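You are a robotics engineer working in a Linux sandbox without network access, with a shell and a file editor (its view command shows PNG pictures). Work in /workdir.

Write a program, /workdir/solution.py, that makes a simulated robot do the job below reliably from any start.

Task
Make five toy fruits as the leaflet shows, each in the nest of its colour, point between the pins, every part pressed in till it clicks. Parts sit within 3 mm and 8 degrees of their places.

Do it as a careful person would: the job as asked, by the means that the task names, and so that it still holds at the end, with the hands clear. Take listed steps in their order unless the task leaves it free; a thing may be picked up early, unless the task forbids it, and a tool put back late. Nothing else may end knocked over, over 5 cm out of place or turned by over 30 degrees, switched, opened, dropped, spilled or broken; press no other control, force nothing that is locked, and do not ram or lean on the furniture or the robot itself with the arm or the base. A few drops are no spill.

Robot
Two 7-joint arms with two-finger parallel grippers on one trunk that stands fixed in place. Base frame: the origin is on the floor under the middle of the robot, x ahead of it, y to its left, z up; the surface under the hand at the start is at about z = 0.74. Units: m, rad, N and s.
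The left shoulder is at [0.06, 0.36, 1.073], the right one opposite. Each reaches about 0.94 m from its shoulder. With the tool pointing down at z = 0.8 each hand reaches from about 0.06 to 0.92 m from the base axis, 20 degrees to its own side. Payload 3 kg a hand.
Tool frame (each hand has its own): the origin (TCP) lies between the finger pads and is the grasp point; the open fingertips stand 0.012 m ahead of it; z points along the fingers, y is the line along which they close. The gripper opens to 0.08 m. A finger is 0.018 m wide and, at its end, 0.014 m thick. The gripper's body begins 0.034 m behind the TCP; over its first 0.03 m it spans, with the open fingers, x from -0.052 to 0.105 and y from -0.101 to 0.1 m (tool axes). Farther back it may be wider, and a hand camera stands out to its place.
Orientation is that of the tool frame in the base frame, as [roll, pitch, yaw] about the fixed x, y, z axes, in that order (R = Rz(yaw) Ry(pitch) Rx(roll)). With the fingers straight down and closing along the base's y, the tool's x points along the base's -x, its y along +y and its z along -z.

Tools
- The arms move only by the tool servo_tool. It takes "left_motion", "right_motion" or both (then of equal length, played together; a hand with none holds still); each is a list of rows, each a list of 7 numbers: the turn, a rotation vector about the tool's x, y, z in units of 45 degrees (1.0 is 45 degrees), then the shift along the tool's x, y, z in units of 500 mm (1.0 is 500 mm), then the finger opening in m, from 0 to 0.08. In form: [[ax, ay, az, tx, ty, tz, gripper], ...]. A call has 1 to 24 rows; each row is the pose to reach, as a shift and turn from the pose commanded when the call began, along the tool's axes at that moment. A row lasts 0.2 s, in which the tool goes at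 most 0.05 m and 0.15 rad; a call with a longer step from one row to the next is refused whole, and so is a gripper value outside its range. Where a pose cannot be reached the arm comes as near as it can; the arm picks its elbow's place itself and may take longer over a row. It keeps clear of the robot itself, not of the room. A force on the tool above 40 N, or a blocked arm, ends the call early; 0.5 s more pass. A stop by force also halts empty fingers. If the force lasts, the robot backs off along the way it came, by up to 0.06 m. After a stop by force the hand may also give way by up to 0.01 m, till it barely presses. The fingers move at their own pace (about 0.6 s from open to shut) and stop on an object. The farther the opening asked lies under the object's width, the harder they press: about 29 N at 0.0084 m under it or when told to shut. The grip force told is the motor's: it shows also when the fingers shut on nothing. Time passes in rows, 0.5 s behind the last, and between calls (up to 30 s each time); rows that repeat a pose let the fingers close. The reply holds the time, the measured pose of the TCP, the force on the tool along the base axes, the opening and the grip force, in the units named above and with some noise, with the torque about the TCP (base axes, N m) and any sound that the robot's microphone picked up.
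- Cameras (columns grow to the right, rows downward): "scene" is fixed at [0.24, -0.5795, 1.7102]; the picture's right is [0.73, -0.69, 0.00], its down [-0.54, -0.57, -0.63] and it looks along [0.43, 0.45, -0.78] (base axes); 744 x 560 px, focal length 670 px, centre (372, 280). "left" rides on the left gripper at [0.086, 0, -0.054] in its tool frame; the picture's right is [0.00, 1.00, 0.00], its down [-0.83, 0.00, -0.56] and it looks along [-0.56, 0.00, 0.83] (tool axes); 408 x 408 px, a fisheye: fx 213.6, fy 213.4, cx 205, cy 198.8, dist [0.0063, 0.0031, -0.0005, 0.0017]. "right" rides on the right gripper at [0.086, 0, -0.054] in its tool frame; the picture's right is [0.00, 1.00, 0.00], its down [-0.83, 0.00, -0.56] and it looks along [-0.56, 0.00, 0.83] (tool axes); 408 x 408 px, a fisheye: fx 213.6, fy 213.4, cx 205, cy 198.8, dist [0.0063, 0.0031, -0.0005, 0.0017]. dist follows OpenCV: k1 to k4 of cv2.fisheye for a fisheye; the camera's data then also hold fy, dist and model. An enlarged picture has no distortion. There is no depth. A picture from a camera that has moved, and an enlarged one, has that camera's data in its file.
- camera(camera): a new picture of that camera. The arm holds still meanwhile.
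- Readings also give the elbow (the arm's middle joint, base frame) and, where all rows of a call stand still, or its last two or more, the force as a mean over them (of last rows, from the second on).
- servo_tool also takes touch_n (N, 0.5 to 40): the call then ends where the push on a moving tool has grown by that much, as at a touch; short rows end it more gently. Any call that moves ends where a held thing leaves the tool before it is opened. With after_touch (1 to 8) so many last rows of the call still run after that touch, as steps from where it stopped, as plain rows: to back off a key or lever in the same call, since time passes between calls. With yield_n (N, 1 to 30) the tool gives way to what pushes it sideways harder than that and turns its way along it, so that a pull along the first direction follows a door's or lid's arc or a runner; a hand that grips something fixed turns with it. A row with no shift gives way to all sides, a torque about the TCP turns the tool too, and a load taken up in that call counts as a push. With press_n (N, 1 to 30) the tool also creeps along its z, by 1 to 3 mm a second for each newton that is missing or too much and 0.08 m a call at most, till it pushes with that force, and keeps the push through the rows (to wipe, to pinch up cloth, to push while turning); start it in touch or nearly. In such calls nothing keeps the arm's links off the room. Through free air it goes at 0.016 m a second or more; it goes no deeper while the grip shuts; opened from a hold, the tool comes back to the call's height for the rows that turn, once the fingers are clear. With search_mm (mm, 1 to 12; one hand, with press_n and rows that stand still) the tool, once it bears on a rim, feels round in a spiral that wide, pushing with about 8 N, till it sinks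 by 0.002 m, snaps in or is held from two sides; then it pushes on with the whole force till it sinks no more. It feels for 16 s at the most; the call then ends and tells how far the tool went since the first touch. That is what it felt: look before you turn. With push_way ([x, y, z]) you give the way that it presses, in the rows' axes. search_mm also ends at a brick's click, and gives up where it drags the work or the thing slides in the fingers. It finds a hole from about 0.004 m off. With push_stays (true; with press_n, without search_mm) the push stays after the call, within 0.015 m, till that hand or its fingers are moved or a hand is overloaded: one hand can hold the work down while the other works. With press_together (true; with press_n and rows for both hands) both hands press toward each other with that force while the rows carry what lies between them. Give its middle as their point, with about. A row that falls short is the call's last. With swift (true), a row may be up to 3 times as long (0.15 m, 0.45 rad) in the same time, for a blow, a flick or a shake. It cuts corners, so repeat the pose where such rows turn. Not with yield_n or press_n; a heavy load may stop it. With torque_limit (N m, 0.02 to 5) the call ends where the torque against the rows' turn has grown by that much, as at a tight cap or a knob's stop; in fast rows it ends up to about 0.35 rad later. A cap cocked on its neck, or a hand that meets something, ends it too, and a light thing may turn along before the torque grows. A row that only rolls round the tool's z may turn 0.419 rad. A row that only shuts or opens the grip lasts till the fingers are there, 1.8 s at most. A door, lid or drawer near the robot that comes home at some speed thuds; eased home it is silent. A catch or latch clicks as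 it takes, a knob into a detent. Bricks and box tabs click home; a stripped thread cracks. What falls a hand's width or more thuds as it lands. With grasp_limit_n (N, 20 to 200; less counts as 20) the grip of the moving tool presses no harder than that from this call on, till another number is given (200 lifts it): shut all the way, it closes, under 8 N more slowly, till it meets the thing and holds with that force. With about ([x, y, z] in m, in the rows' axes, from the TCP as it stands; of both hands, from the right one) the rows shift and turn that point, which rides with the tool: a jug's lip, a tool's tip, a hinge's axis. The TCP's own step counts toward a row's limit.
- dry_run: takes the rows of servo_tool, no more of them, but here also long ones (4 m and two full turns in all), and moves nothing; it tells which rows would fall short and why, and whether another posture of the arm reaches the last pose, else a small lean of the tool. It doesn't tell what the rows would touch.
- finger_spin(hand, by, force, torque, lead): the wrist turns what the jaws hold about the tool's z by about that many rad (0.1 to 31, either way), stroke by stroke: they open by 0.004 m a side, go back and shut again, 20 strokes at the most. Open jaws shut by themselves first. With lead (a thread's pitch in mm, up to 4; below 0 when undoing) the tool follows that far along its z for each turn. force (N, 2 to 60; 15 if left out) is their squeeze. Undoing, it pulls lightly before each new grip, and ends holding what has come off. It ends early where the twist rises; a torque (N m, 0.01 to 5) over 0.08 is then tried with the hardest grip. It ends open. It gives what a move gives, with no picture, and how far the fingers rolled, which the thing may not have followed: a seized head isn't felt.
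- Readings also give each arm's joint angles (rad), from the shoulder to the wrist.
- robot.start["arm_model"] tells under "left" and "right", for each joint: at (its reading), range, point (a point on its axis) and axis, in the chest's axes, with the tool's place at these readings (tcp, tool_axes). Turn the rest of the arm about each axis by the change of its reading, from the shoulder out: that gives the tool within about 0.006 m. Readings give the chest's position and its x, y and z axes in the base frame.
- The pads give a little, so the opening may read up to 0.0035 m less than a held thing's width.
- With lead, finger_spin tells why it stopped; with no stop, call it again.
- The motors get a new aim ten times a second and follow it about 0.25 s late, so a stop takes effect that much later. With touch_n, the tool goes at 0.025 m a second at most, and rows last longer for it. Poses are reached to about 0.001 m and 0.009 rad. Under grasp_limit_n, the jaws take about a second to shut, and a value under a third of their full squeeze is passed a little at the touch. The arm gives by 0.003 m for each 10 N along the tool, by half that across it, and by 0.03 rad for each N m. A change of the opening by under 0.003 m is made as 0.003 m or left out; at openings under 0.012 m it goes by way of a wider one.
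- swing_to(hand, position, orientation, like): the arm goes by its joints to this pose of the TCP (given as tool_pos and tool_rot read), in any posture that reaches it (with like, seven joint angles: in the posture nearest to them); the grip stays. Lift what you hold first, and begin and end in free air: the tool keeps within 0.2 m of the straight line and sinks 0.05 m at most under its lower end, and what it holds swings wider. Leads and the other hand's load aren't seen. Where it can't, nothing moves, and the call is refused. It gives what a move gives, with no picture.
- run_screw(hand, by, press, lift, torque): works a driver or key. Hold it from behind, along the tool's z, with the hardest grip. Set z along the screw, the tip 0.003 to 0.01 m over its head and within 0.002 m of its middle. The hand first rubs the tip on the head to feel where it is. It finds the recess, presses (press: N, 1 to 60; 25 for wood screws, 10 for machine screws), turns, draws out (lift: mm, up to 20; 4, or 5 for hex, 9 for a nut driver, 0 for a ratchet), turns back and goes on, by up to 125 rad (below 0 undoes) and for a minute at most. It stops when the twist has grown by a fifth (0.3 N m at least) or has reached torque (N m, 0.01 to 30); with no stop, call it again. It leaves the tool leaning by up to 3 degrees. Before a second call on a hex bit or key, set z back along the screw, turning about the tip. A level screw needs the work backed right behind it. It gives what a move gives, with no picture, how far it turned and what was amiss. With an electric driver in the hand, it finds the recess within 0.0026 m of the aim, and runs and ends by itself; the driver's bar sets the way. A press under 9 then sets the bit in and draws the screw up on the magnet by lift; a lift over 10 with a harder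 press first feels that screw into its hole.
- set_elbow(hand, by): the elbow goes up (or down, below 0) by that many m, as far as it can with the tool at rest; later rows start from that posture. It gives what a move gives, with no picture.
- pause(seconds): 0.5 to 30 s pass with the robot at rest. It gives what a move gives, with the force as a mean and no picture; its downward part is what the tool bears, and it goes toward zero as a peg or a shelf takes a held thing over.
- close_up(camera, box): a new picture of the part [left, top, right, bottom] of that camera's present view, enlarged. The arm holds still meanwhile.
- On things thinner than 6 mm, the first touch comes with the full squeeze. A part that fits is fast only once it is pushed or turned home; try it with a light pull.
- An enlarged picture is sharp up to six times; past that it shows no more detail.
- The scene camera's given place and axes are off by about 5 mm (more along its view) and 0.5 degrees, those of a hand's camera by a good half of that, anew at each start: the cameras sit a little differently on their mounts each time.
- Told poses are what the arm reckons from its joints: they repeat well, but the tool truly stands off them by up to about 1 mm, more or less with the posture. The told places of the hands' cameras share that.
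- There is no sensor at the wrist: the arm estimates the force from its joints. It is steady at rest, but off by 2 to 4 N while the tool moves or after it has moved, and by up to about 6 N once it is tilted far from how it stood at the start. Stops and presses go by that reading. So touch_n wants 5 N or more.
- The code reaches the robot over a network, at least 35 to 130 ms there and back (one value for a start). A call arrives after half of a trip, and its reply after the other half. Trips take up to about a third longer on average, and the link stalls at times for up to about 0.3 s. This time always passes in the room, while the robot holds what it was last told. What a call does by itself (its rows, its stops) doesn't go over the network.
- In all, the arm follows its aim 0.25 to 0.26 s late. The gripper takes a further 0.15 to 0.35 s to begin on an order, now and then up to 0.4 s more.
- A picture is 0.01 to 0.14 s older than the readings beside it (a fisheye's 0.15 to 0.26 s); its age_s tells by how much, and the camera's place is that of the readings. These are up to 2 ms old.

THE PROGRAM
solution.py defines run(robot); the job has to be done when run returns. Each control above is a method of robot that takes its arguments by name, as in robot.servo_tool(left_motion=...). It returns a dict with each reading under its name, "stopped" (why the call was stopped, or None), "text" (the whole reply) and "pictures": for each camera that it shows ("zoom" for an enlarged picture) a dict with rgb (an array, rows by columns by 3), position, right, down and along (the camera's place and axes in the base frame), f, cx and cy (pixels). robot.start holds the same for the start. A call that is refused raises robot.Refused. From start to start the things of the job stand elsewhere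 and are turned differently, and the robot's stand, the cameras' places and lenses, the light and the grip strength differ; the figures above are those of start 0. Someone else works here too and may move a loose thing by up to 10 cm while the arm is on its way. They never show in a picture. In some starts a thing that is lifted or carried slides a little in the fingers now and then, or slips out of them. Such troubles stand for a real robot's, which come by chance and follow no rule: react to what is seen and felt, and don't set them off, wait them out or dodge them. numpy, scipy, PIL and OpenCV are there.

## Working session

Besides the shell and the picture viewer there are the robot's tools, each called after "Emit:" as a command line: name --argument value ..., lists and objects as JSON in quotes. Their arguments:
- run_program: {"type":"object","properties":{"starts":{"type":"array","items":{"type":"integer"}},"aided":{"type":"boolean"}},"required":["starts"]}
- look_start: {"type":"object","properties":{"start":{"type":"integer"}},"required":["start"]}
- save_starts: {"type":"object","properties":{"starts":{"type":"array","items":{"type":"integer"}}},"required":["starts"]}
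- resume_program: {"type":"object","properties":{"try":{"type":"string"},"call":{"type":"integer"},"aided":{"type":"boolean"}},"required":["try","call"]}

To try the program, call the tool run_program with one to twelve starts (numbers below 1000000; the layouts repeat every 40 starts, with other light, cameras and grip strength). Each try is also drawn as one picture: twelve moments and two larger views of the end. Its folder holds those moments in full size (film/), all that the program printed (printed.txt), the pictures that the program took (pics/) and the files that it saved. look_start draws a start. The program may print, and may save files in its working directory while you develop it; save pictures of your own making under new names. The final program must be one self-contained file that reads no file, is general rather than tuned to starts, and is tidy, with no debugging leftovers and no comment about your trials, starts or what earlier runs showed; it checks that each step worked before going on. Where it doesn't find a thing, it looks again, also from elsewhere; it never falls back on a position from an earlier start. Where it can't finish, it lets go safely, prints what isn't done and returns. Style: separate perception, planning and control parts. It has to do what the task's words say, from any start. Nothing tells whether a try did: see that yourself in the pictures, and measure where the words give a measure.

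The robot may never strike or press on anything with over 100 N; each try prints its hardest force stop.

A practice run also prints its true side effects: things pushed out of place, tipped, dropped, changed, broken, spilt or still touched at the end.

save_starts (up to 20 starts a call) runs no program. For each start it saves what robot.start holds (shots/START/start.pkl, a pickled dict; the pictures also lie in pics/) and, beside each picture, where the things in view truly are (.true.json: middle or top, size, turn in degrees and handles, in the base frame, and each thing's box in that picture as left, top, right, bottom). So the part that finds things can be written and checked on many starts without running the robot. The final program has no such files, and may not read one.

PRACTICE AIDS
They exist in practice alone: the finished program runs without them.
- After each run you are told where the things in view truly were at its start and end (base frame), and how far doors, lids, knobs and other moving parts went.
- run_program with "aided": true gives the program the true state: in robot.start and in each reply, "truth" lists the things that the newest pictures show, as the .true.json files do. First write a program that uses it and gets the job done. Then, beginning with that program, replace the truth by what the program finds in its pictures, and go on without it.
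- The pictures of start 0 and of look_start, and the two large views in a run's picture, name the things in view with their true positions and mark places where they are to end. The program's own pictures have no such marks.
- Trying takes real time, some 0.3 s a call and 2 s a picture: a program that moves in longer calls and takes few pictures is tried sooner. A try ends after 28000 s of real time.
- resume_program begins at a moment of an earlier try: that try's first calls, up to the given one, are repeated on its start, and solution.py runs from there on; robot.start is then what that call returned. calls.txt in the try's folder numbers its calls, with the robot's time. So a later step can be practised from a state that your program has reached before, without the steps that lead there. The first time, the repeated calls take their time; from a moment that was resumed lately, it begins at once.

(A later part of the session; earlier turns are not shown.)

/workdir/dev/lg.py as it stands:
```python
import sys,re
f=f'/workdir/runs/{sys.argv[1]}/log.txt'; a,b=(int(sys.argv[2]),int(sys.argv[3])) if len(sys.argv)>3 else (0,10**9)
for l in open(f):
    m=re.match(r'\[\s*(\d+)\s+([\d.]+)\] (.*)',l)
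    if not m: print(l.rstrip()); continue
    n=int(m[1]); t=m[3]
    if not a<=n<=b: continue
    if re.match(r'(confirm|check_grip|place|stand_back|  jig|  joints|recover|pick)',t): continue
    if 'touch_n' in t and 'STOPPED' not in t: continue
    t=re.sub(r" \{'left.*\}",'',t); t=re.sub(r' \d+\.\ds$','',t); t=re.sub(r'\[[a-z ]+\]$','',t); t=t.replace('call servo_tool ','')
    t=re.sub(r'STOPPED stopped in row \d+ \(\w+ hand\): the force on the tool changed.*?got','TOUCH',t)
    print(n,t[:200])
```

```bash
cd /workdir && cat dev/ov.py; ls runs/058_start58 | grep "^ov0[34]" | tr '\n' ' '
```

```text
import sys,cv2,numpy as np
# ov.py run:n,n,n run:n ... -> /tmp/m.png
ims=[]
for a in sys.argv[1:]:
    r,ns=a.split(':')
    for n in ns.split(','):
        i=cv2.imread(f'/workdir/runs/{r}/ov{int(n):04d}.jpg')
        if i is None: i=cv2.imread(f'/workdir/runs/{r}/s{int(n):04d}.jpg')
        if i is not None: ims.append(i)
cols=min(len(ims),4 if len(ims)<=8 else 6); s=380 if cols<=4 else 290
ims=[cv2.resize(i,(s,s),interpolation=cv2.INTER_AREA) for i in ims]; ims+=[ims[0]*0]*(-len(ims)%cols)
cv2.imwrite('/tmp/m.png',np.vstack([np.hstack(ims[k:k+cols]) for k in range(0,len(ims),cols)]))
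ov0305.jpg ov0306.jpg ov0318.jpg ov0320.jpg ov0330.jpg ov0351.jpg ov0352.jpg ov0353.jpg ov0354.jpg ov0355.jpg ov0356.jpg ov0357.jpg ov0358.jpg ov0359.jpg ov0369.jpg ov0373.jpg ov0375.jpg ov0377.jpg ov0381.jpg ov0394.jpg ov0404.jpg ov0415.jpg ov0424.jpg ov0435.jpg ov0448.jpg ov0459.jpg ov0470.jpg ov0481.jpg ov0492.jpg 
```

```bash
cd /workdir && python3 dev/ov.py 058_start58:373,375,377,381,394,448,628,629; python3 dev/lg.py 058_start58 1003 1290 | grep -v "swing\|pause\|advance" | cut -c1-150 | grep -v "find1 sprig\|slide" | head -90
```

```text
1004    {'touch_n': 6} TOUCH [] [-3.2, -3.0, 1.8] [0.4382, 0.0172, 0.756] 0.0364
1008 PLAN yellow face shell at (686.4,-371.5,759.9) h3.6 l0.4: right TIP_HOLD az0 p0  -> seat cost 0
1011   find1 face yellow q0.89 (685.9,-372.0,760.1) h3.3 l1.4 
1012   find1 face green q0.95 (624.1,-373.9,760.4) h-16.0 l3.5 
1019   grip d[ 0.3 -0.6 11.5] r[   0.  -179.9   -0.2] 0.0328
1022   seat yellow q0.99 (624.5,28.1,769.7) h0.1 l0.1 -> (625.4,28.2,770.4) h0.2 l0.0 
1023   find1 face yellow q0.87 (624.7,27.6,814.9) h-0.1 l0.3 
1023   find1 face yellow q0.91 (624.1,27.6,815.2) h0.1 l1.1 
1033   find1 face yellow q1.00 (626.3,28.1,772.2) h-1.1 l0.5 
1033   groove (626.3,28.1,772.2) h-1.1 l0.5 -> (626.3,28.1,772.2) h-0.6 l0.5 
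1033 press_home yellow face shell yellow
1035   find1 face yellow q0.98 (626.0,27.9,772.4) h-12.7 l0.4 
1035   groove (626.0,27.9,772.4) h-12.7 l0.4 -> (626.0,27.9,772.4) h-1.2 l0.4 
1041    {'press_n': 16}  ['heard: snap'] [-8.3, -6.6, 15.0] [0.626, 0.0279, 0.8005] 0.0
1043 PLAN red face shell at (594.1,-277.5,759.7) h-22.6 l3.6: right TIP_HOLD az0 p0  -> seat cost 3
1046   find1 face red q0.92 (594.1,-277.4,759.7) h-21.0 l1.4 
1047   find1 face purple q0.97 (571.3,-339.2,759.0) h-81.6 l0.4 
1054   grip d[ 0.2  0.2 10.4] r[  0.2 179.9   0.3] 0.0328
1056   seat red q0.99 (625.5,-34.1,770.1) h2.8 l0.1 -> (625.6,-34.1,770.4) h2.9 l0.1 
1057   find1 face red q0.88 (625.7,-34.0,817.6) h1.3 l0.1 
1057   find1 face red q0.92 (625.8,-34.1,817.5) h0.6 l0.8 
1069   find1 face red q0.98 (625.0,-34.3,772.7) h-3.0 l0.4 
1069   groove (625.0,-34.3,772.7) h-3.0 l0.4 -> (625.0,-34.3,772.7) h-3.5 l0.4 
1069 PLAN red face shell at (625.0,-34.3,772.7) h-3.5 l0.4: right TIP_HOLD az0 p0  -> seat cost 0
1071   find1 face red q0.98 (625.0,-34.2,772.6) h11.1 l1.2 
1071   groove (625.0,-34.2,772.6) h11.1 l1.2 -> (625.0,-34.2,772.6) h-3.4 l1.2 
1078   grip d[ 0.2 -0.3 11.1] r[  -0.2 -179.9    0.2] 0.0328
1080   seat red q0.98 (625.6,-34.1,770.4) h2.9 l0.1 -> (625.7,-34.0,770.4) h2.8 l0.1 
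1081   find1 face red q0.91 (625.5,-33.7,816.7) h1.5 l0.1 
1081   find1 face red q0.91 (625.5,-33.7,816.6) h1.7 l0.2 
1092   find1 face red q0.98 (625.1,-33.9,772.7) h1.7 l0.4 
1092   groove (625.1,-33.9,772.7) h1.7 l0.4 -> (625.1,-33.9,772.7) h1.7 l0.4 
1092 press_home red face shell red
1094   find1 face red q0.97 (625.2,-33.9,772.8) h1.9 l0.5 
1094   groove (625.2,-33.9,772.8) h1.9 l0.5 -> (625.2,-33.9,772.8) h1.4 l0.5 
1100    {'press_n': 16}  ['heard: snap'] [-9.4, -4.5, 16.5] [0.6257, -0.0341, 0.8006] 0.0
1102 PLAN green back shell at (603.4,-107.3,761.9) h-71.3 l139.5: right DEEP_HOLD az-42 p165 F -> other hand cost 336
1105   find1 back green q0.86 (610.7,-104.9,764.8) h-60.2 l137.8 
1105 PLAN green back shell at (610.7,-104.9,764.8) h-60.2 l137.8: right DEEP_HOLD az-42 p160  -> other hand cost 276
1110   find1 back green q1.00 (610.6,-104.9,763.8) h-59.7 l135.0 
1115    {'touch_n': 7} TOUCH [] [-2.0, -1.1, -0.2] [0.6029, -0.1151, 0.7815] 0.0392
1115 PRINT Trouble: the fingers met something beside the green back shell
1117 PLAN green back shell at (610.6,-104.9,763.8) h-59.7 l135.0: right DEEP_HOLD az-42 p160 F -> other hand cost 319
1123   find1 back green q0.98 (610.7,-105.1,764.7) h-60.0 l135.1 
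1128    {'touch_n': 7} TOUCH [] [-2.0, -1.2, 1.5] [0.6037, -0.1151, 0.7829] 0.0432
1128 PRINT Trouble: the fingers met something beside the green back shell
1130 PLAN green back shell at (610.7,-105.1,764.7) h-60.0 l135.1: left DEEP_HOLD az-42 p160 F -> other hand cost 348
1136   find1 back green q0.97 (610.0,-104.5,764.0) h-59.8 l134.9 
1139    {'touch_n': 7} TOUCH [] [1.9, -0.2, 1.8] [0.6031, -0.1153, 0.7825] 0.0428
1139 PRINT Trouble: the fingers met something beside the green back shell
1141 PLAN green back shell at (610.0,-104.5,764.0) h-59.8 l134.9: left EXTRA az66 p-170  -> table cost 381
1145   find1 back green q0.83 (610.4,-105.0,764.1) h-59.9 l134.8 
1150    {'touch_n': 7} TOUCH [] [2.2, 0.0, 2.3] [0.5994, -0.1137, 0.7771] 0.0428
1150 PRINT Trouble: the fingers met something beside the green back shell
1152 PLAN green back shell at (610.4,-105.0,764.1) h-59.9 l134.8: left DEEP_HOLD az-42 p155  -> other hand cost 377
1158   find1 back green q1.00 (610.2,-105.2,763.5) h-59.5 l134.4 
1163    {'touch_n': 7} TOUCH [] [3.1, -0.7, 0.4] [0.6046, -0.1149, 0.7813] 0.0408
1163 PRINT Trouble: the fingers met something beside the green back shell
1165 PLAN green back shell at (610.2,-105.2,763.5) h-59.5 l134.4: right EXTRA az-66 p-180  -> table cost 395
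1174 PRINT Trouble: the right arm fell short
1178 PLAN green back shell at (610.2,-105.2,763.5) h-59.5 l134.4: right EXTRA az-66 p-180  -> table cost 391
1185   find1 back green q0.94 (610.7,-104.7,763.9) h-60.5 l134.3 
1189    {'touch_n': 7} TOUCH [] [-2.7, -2.2, 1.3] [0.606, -0.1109, 0.7763] 0.0422
1191 PRINT Trouble: the fingers missed the green back shell
1193 PLAN green back shell at (610.7,-104.7,763.9) h-60.5 l134.3: right EXTRA az66 p-170  -> table cost 398
1198   find1 back green q0.36 (623.1,-118.1,750.4) h-48.3 l136.3 
1198 inspect green back shell 
1206   find3 back green q0.37 (598.4,-133.8,763.9) h10.1 l171.5 
1206 survey 
1206 glimpse   
1217   find1 face green q0.94 (623.4,-373.1,761.9) h-16.4 l1.6 
1218   find1 back green q0.82 (598.6,-132.6,766.6) h9.7 l0.2 
1221   find1 face purple q0.97 (571.1,-338.7,758.2) h-81.2 l0.5 
1221 glimpse   
1231 inspect green back shell 
1239   find3 back green q0.70 (597.4,-133.7,767.9) h10.0 l0.3 
1239 PLAN green back shell at (597.4,-133.7,767.9) h10.0 l0.3: left DEEP_HOLD az-12 p0  -> seat cost 12
1242   find1 back green q0.95 (597.2,-133.6,767.8) h10.0 l0.5 
1249   grip d[-0.  -0.2  7.3] r[ -18.8 -178.8    0.2] 0.0324
1252   find1 back green q0.95 (580.0,-157.7,812.2) h0.2 l0.1 
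1252   find1 back green q0.95 (579.9,-157.5,812.3) h-0.6 l0.5 
1262   find1 back green q0.98 (625.0,-158.2,771.1) h0.3 l0.4 
1262 press_home green back shell green
1264   find1 back green q0.95 (624.8,-157.9,771.1) h0.3 l0.5 
1270    {'press_n': 16}  ['heard: snap'] [-2.8, 5.4, 16.7] [0.6256, -0.1581, 0.7829] 0.0184
1272 PLAN sprig at (746.1,-157.8,758.5) h-2.9 l5.9: right LEAF_HOLD az0 p10  -> seat cost 34
1285   grip d[-9.4 -0.1  1.2] r[  0.1 169.8  -0.5] 0.0382
1287   seat green q0.95 (623.8,-157.8,769.1) h-0.0 l0.0 -> (625.7,-158.4,769.8) h0.3 l0.0 
```

View /tmp/m.png

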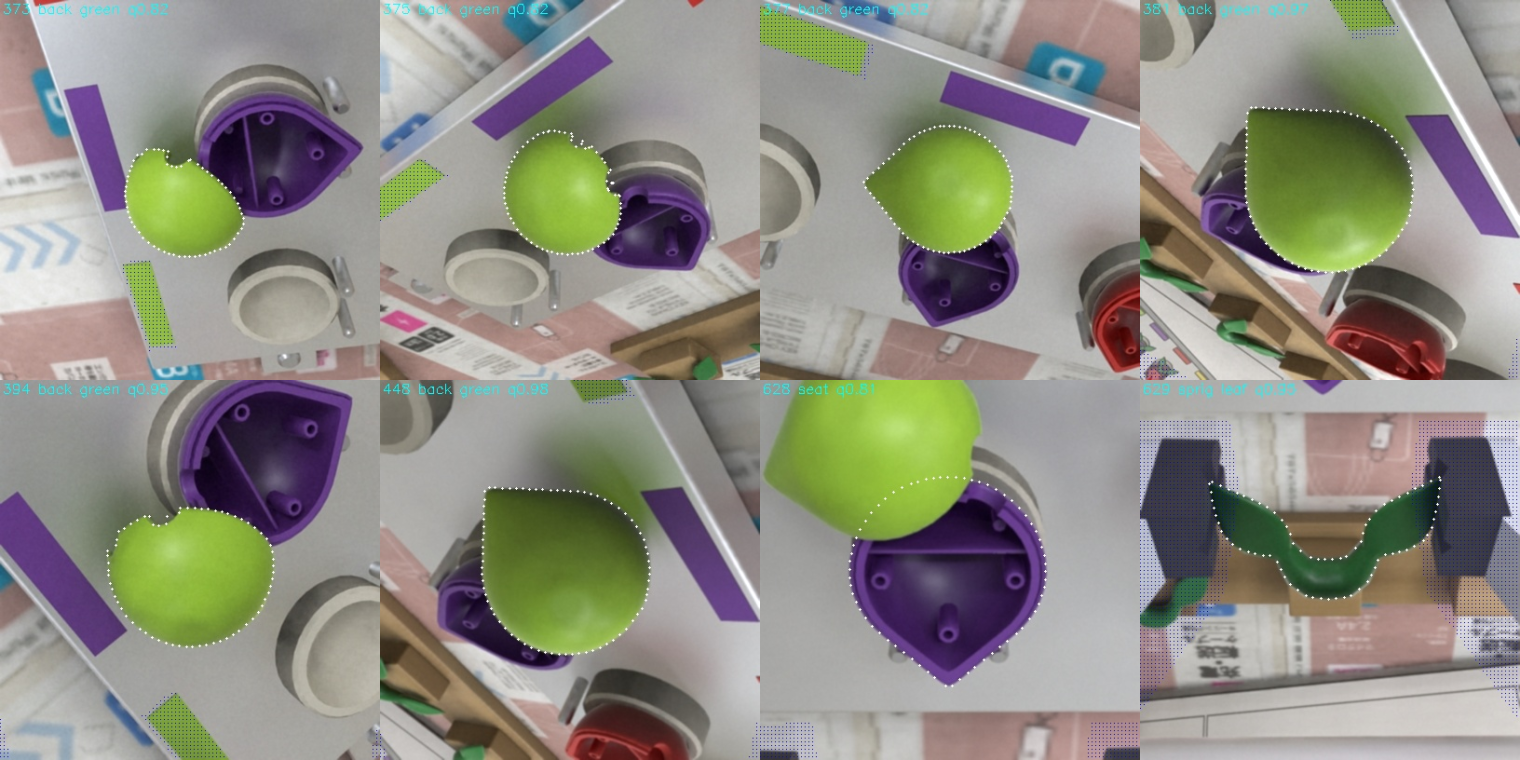

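```bash
cd /workdir && cat dev/x_drop.py; grep -m2 "mount" runs/058_start58/log.txt; grep "  jig" runs/058_start58/log.txt | tail -1; grep "leaflet q" runs/058_start58/log.txt; python3 dev/lg.py 058_start56 335 420 | grep -v "pause\|advance" | cut -c1-150 | grep -v "find1 sprig\|find1 face" | head -30
```

```text
# ---- experiment: every part is let go once, at a random row of its first carry ----
import os
_rng = np.random.default_rng()
_dropped = set()
DROP_KINDS = globals().get('DROP_KINDS', ('back', 'sprig', 'face'))
_play = Hand.play
def _play2(self, steps, **options):
    part = self.load
    moving = [k for k, s in enumerate(steps) if k == 0 or distance(s, steps[k - 1]) > 0.002]
    if part is not None and not options and id(part) not in _dropped and part.kind in DROP_KINDS and distance(steps[-1], np.eye(4)) > 0.008:
        hits = [k for k in moving if _rng.random() < 0.05]
        if hits:
            k = hits[0]; _dropped.add(id(part))
            steps = steps[:k + 4]; steps += steps[-1:] * (k + 4 - len(steps))
            rows = [[*map(float, np.r_[rotation_vector(s) / 45, s[:3, 3] / 0.5]), 0.0 if i < k - 1 else float(self.opening + 0.012)] for i, s in enumerate(steps)]
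            self.link.call("servo_tool", **{self.side + "_motion": rows})
            self.link.call("pause", seconds=0.5)
            _log('DROP', str(part), _p(self.pose))
            return _play(self, [np.eye(4)] * 3)
    return _play(self, steps, **options)
Hand.play = _play2
[   7    8.6]   mount q1.00 d[0.6 0.8 2.3] r[-0.   0.  -0.3]
[  11   11.4]   mount q0.99 d[ 0.3  0.2 -2.1] r[-0.1 -0.   0.4]
[1251 2163.7]   jig q1.00 (579.4,-33.8,751.1) h-0.0 l0.0
[  16   20.4]   leaflet q0.56 (820.6,-88.6,740.0) h10.0 l0.0 3.3s
336   find1 back purple q0.85 (480.5,16.7,756.0) h-0.1 l0.5 
343    {} STOPPED stopped in row 4 (right hand): the held thing left the tool; the commanded pose is now the measured one [] [-1.9, 0.2, -0.4] [0.48, 
343 PRINT Trouble: the right arm stopped in row 4 (right hand): the held thing left the tool; the commanded pose is now the measured one
345 survey 
345 glimpse   
357   find1 back green q0.83 (702.7,91.8,758.9) h-78.5 l3.5 
363   find1 back purple q0.66 (481.9,34.3,748.9) h5.8 l4.4 
363 glimpse   
373   find1 back purple q0.84 (481.1,24.3,754.5) h8.1 l2.4 
373 inspect purple back shell 
383   find3 back purple q0.78 (481.1,25.3,756.2) h7.1 l1.7 
383 PLAN purple back shell at (481.1,25.3,756.2) h7.1 l1.7: right DEEP_HOLD az-22 p0  -> seat cost 13
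389   find1 back purple q0.95 (481.0,25.5,756.0) h6.7 l0.4 
394   grip d[0.1 0.4 6.6] r[ 34.6 176.5  -0.1] 0.0323
397   find1 back purple q0.97 (580.3,-245.6,812.8) h-0.2 l0.2 
397   find1 back purple q0.99 (580.1,-245.6,812.9) h-0.5 l0.6 
397   slide d[ 0.2 -0.4 -0.1] r[ 0. -0. -0.] 0.0323
408   find1 back purple q0.91 (624.8,-245.7,771.6) h8.2 l0.4 
408 PLAN purple back shell at (624.8,-245.7,771.6) h8.2 l0.4: right DEEP_HOLD az0 p0  -> seat cost 0
410   find1 back purple q0.91 (624.9,-245.8,771.4) h8.4 l0.5 
417   grip d[ 0.4 -0.1  7.4] r[  -0.2 -180.     0. ] 0.0327
420   find1 back purple q0.95 (579.9,-245.5,812.5) h-0.1 l0.4 
420   find1 back purple q0.96 (579.9,-245.5,812.5) h-0.1 l0.4 
420   slide d[ 0.3  0.1 -0.1] r[-0.  0. -0.] 0.0327
```

```bash
cd /workdir && ls src dev && cat build.sh && wc -l src/*.py && cat src/p0*.py src/p1*.py
```

```text
dev:
base.py
c1.py
c2.py
c3.py
cal.py
col.py
e1.py
e2.py
e3.py
e4.py
e5.py
e6.py
e7.py
e8.py
ed.py
fit.py
fit_shell.py
fit_sprig.py
hook.py
lg.py
lib.py
m7.npy
mont.py
mounts.pk
ov.py
sm.py
t1.py
t2.py
t3.py
t4.py
t5.py
t6.py
t7.py
t8.py
x_common.py
x_drop.py
x_fliptest.py
x_init.py
x_stuck.py

src:
p0_head.py
p1_models.py
p2_vision.py
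p3_plan.py
p4_control.py
p5_job.py
#!/bin/bash
# usage: build.sh [dev [save]]
cd /workdir
cat src/p[0-5]*.py > solution.py
if [ "$1" = dev ]; then
  echo "SAVE_VIEWS = $([ "$2" = save ] && echo True || echo False)" >> solution.py
  echo "WRAP = 'calibrate_cameras locate_leaflet locate_jig survey glimpse inspect confirm check_grip pick stand_back set_down place press_home recover advance finish hand_over unstick'.split()" >> solution.py
  [ -f dev/extra.py ] && cat dev/extra.py >> solution.py
  cat dev/hook.py >> solution.py
fi
python3 -c "import ast;ast.parse(open('/workdir/solution.py').read())" && wc -l solution.py
   88 src/p0_head.py
   87 src/p1_models.py
  413 src/p2_vision.py
  527 src/p3_plan.py
  176 src/p4_control.py
  450 src/p5_job.py
 1741 total
"""Assemble five toy fruits (back shell, leaf sprig, face shell) in the nests of a jig.

The file has three parts. Perception fits shape models to the pictures of the hand
cameras, planning chooses arms and grasps, and control carries the steps out and checks
them. Poses are 4 x 4 matrices in the base frame; lengths are in m, angles in degrees.
"""
import copy
import itertools
from collections import Counter
from dataclasses import dataclass, field

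import cv2
import numpy as np
from scipy.ndimage import gaussian_filter1d
from scipy.optimize import linear_sum_assignment
from scipy.signal import lfilter
from scipy.spatial import cKDTree
from scipy.spatial.transform import Rotation

MM = 0.001


# ---------------------------------------------------------------------------------------
# Geometry
# ---------------------------------------------------------------------------------------

def rigid(position=(0, 0, 0), rotation=np.eye(3)):
    pose = np.eye(4)
    pose[:3, :3], pose[:3, 3] = rotation, position
    return pose


def shift(x=0.0, y=0.0, z=0.0):
    return rigid((x, y, z))


def turn(axis, degrees):
    return rigid(rotation=Rotation.from_euler(axis, degrees, degrees=True).as_matrix())


def twist(six):
    """The pose for a shift in mm followed by a rotation vector in degrees."""
    return rigid(six[:3] * MM, cv2.Rodrigues(np.radians(six[3:]))[0])


def inverse(pose):
    return rigid(-pose[:3, 3] @ pose[:3, :3], pose[:3, :3].T)


def transform(pose, points):
    return points @ pose[:3, :3].T + pose[:3, 3]


def rotation_vector(pose):
    return Rotation.from_matrix(pose[:3, :3]).as_rotvec(degrees=True)


def distance(a, b):
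    return np.linalg.norm(a[:3, 3] - b[:3, 3])


def angle(a, b):
    return np.linalg.norm(rotation_vector(inverse(a) @ b))


def heading(pose):
    return np.degrees(np.arctan2(pose[1, 0], pose[0, 0]))


def lean(pose):
    """How far the pose's z axis is off the upward vertical."""
    return np.degrees(np.arccos(np.clip(pose[2, 2], -1, 1)))


def tool_lean(tool):
    return 180 - lean(tool)


def lies_level(tool):
    return tool_lean(tool) > 65


def unit(vectors):
    return vectors / (np.linalg.norm(vectors, axis=-1, keepdims=True) + 1e-12)


def grid(*axes):
    return np.stack(np.meshgrid(*axes, indexing="ij"), -1).reshape(-1, len(axes))


# ---------------------------------------------------------------------------------------
# Shapes of the parts, the jig and the hand
#
# A part's frame has x toward the fruit's point and z up as the part lies in the finished
# fruit. A shell's origin is the middle of its round rim; a sprig's lies between its stems.
# ---------------------------------------------------------------------------------------

SHELL_RADIUS = 17.1 * MM
TABLE_Z = 0.74
LABEL_Z = TABLE_Z + 12 * MM
PART_Z = TABLE_Z + 20 * MM
WORK_X, WORK_Y = (0.3, 1.0), (-0.7, 0.5)
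LEAFLET_SIZE, LEAFLET_LEAN = (0.42, 0.3), 28.5
NEST_PITCH = 62 * MM
NEST_FROM_LABEL = shift(44.5 * MM, 0, 18 * MM)
SEAT_ON_BACK = {"sprig": shift(-20 * MM, 0, 1 * MM), "face": shift(0, 0, 1.3 * MM)}

HAND_DOWN = turn("y", 180)
CAMERA_MOUNT = shift(0.086, 0, -0.054) @ turn("y", -34.2) @ turn("z", 90)
FINGERTIP, PAD_MIDDLE = 12 * MM, 3 * MM


def shell_points(hollow_up):
    """Surface points of a half shell: a sphere drawn out to a point, with two notches."""
    def profile(azimuth):
        cone = np.arccos(17 / 23.8)
        flank = 17 / np.cos(np.clip(cone - np.abs(azimuth), 0, None))
        return np.minimum(flank, 23.2)

    along, around = grid(np.radians(np.arange(0, 180.1, 0.75)),
                         np.radians(np.arange(0, 180.1, 1.0))).T
    rim = np.c_[np.cos(along), np.sin(along)] * profile(along)[:, None]
    points = np.c_[rim[:, 0], rim[:, 1] * np.cos(around), rim[:, 1] * np.sin(around)]
    edge = points[points[:, 2] < 1e-6]
    rings = [edge * (1 - inset / 17) for inset in np.linspace(0, 2, 7)]
    if hollow_up:
        points[:, 2] = np.minimum(points[:, 2], 15.7)
        rings += [edge * (1 - inset / 17) - [0, 0, lip]
                  for inset, lip in grid([0.8, 1.4, 2.0], [0.4, 0.8])]
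    else:
        groove = 0.64 * np.exp(-(points[:, 1] / 1.9) ** 2) * np.clip(points[:, 2] / 5, 0, 1)
        points *= (1 - groove / 17)[:, None]
    points = np.vstack([points] + rings)

    sin, cos = np.sin(np.radians(24)), np.cos(np.radians(24))
    across = np.abs(points[:, 1]) * cos + points[:, 0] * sin
    depth = np.maximum(points[:, 2], 0) + 1e-3
    widen = np.maximum(3.4 / np.hypot(across, depth) - 1, 0) * (points[:, 0] < 0)
    points += widen[:, None] * np.c_[across * sin, across * cos * np.sign(points[:, 1]),
                                     depth * (points[:, 2] >= 0)]
    return points * [1, 1, -1 if hollow_up else 1] * SHELL_RADIUS / 17


def sprig_points():
    """Surface points of a sprig: a U-shaped stalk with a leaf at each end."""
    knots = np.array([[9.43, 0, 3.3], [9.09, 3.03, 3.22], [6.98, 5.59, 2.71], [1.79, 7.88, 2.01]])
    x, y, radius = (np.interp(np.linspace(0, 3, 60), range(4), k) for k in knots.T)
    tangent = unit(gaussian_filter1d(np.c_[x, y], 5, axis=0, order=1, mode="nearest"))
    tangent[0] = 0, 1
    ring = np.linspace(0, 2 * np.pi, 100, endpoint=False)[:, None]
    stalk = np.stack([x + radius * tangent[:, 1] * np.cos(ring),
                      y - radius * tangent[:, 0] * np.cos(ring), radius * np.sin(ring)], -1)

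    t = np.linspace(0, 1, 90)
    width = np.interp(t, np.linspace(0, 1, 8), [1.89, 3.8, 5.07, 5.46, 4.9, 3.57, 1.9, 0.15])
    root, tip = np.r_[knots[3, :2], 0], np.array([-14.33, 19.82, -0.29])
    side = unit(np.cross(tip - root, [0, 0, 1]))
    leaf = root + t[:, None] * (tip - root) + (width * np.cos(ring))[..., None] * side
    leaf[..., 2] += 5.4 * t * (1 - t) + 1.46 * np.sqrt(width / 5) * np.sin(ring)
    half = np.vstack([stalk.reshape(-1, 3), leaf.reshape(-1, 3)])
    return np.vstack([half, half * [1, -1, 1]]) * MM


def finger_clouds(opening):
    """Corner points of each finger in the tool's frame, with a margin."""
    tip = grid([-0.010, 0.010], [-0.002, 0.015], [-0.007, 0.013])
    root = grid([-0.013, 0.013], [0.015, 0.03], [-0.034])
    corners = np.vstack([tip, root]) + [0, opening / 2, 0]
    return [corners, corners * [1, -1, 1]]


def thin_out(points, spacing):
    """One point for each cell of a grid: the one that lies farthest out."""
    points = points[np.argsort(-np.linalg.norm(points, axis=1))]
    return points[np.unique(np.round(points / spacing), axis=0, return_index=True)[1]]
```

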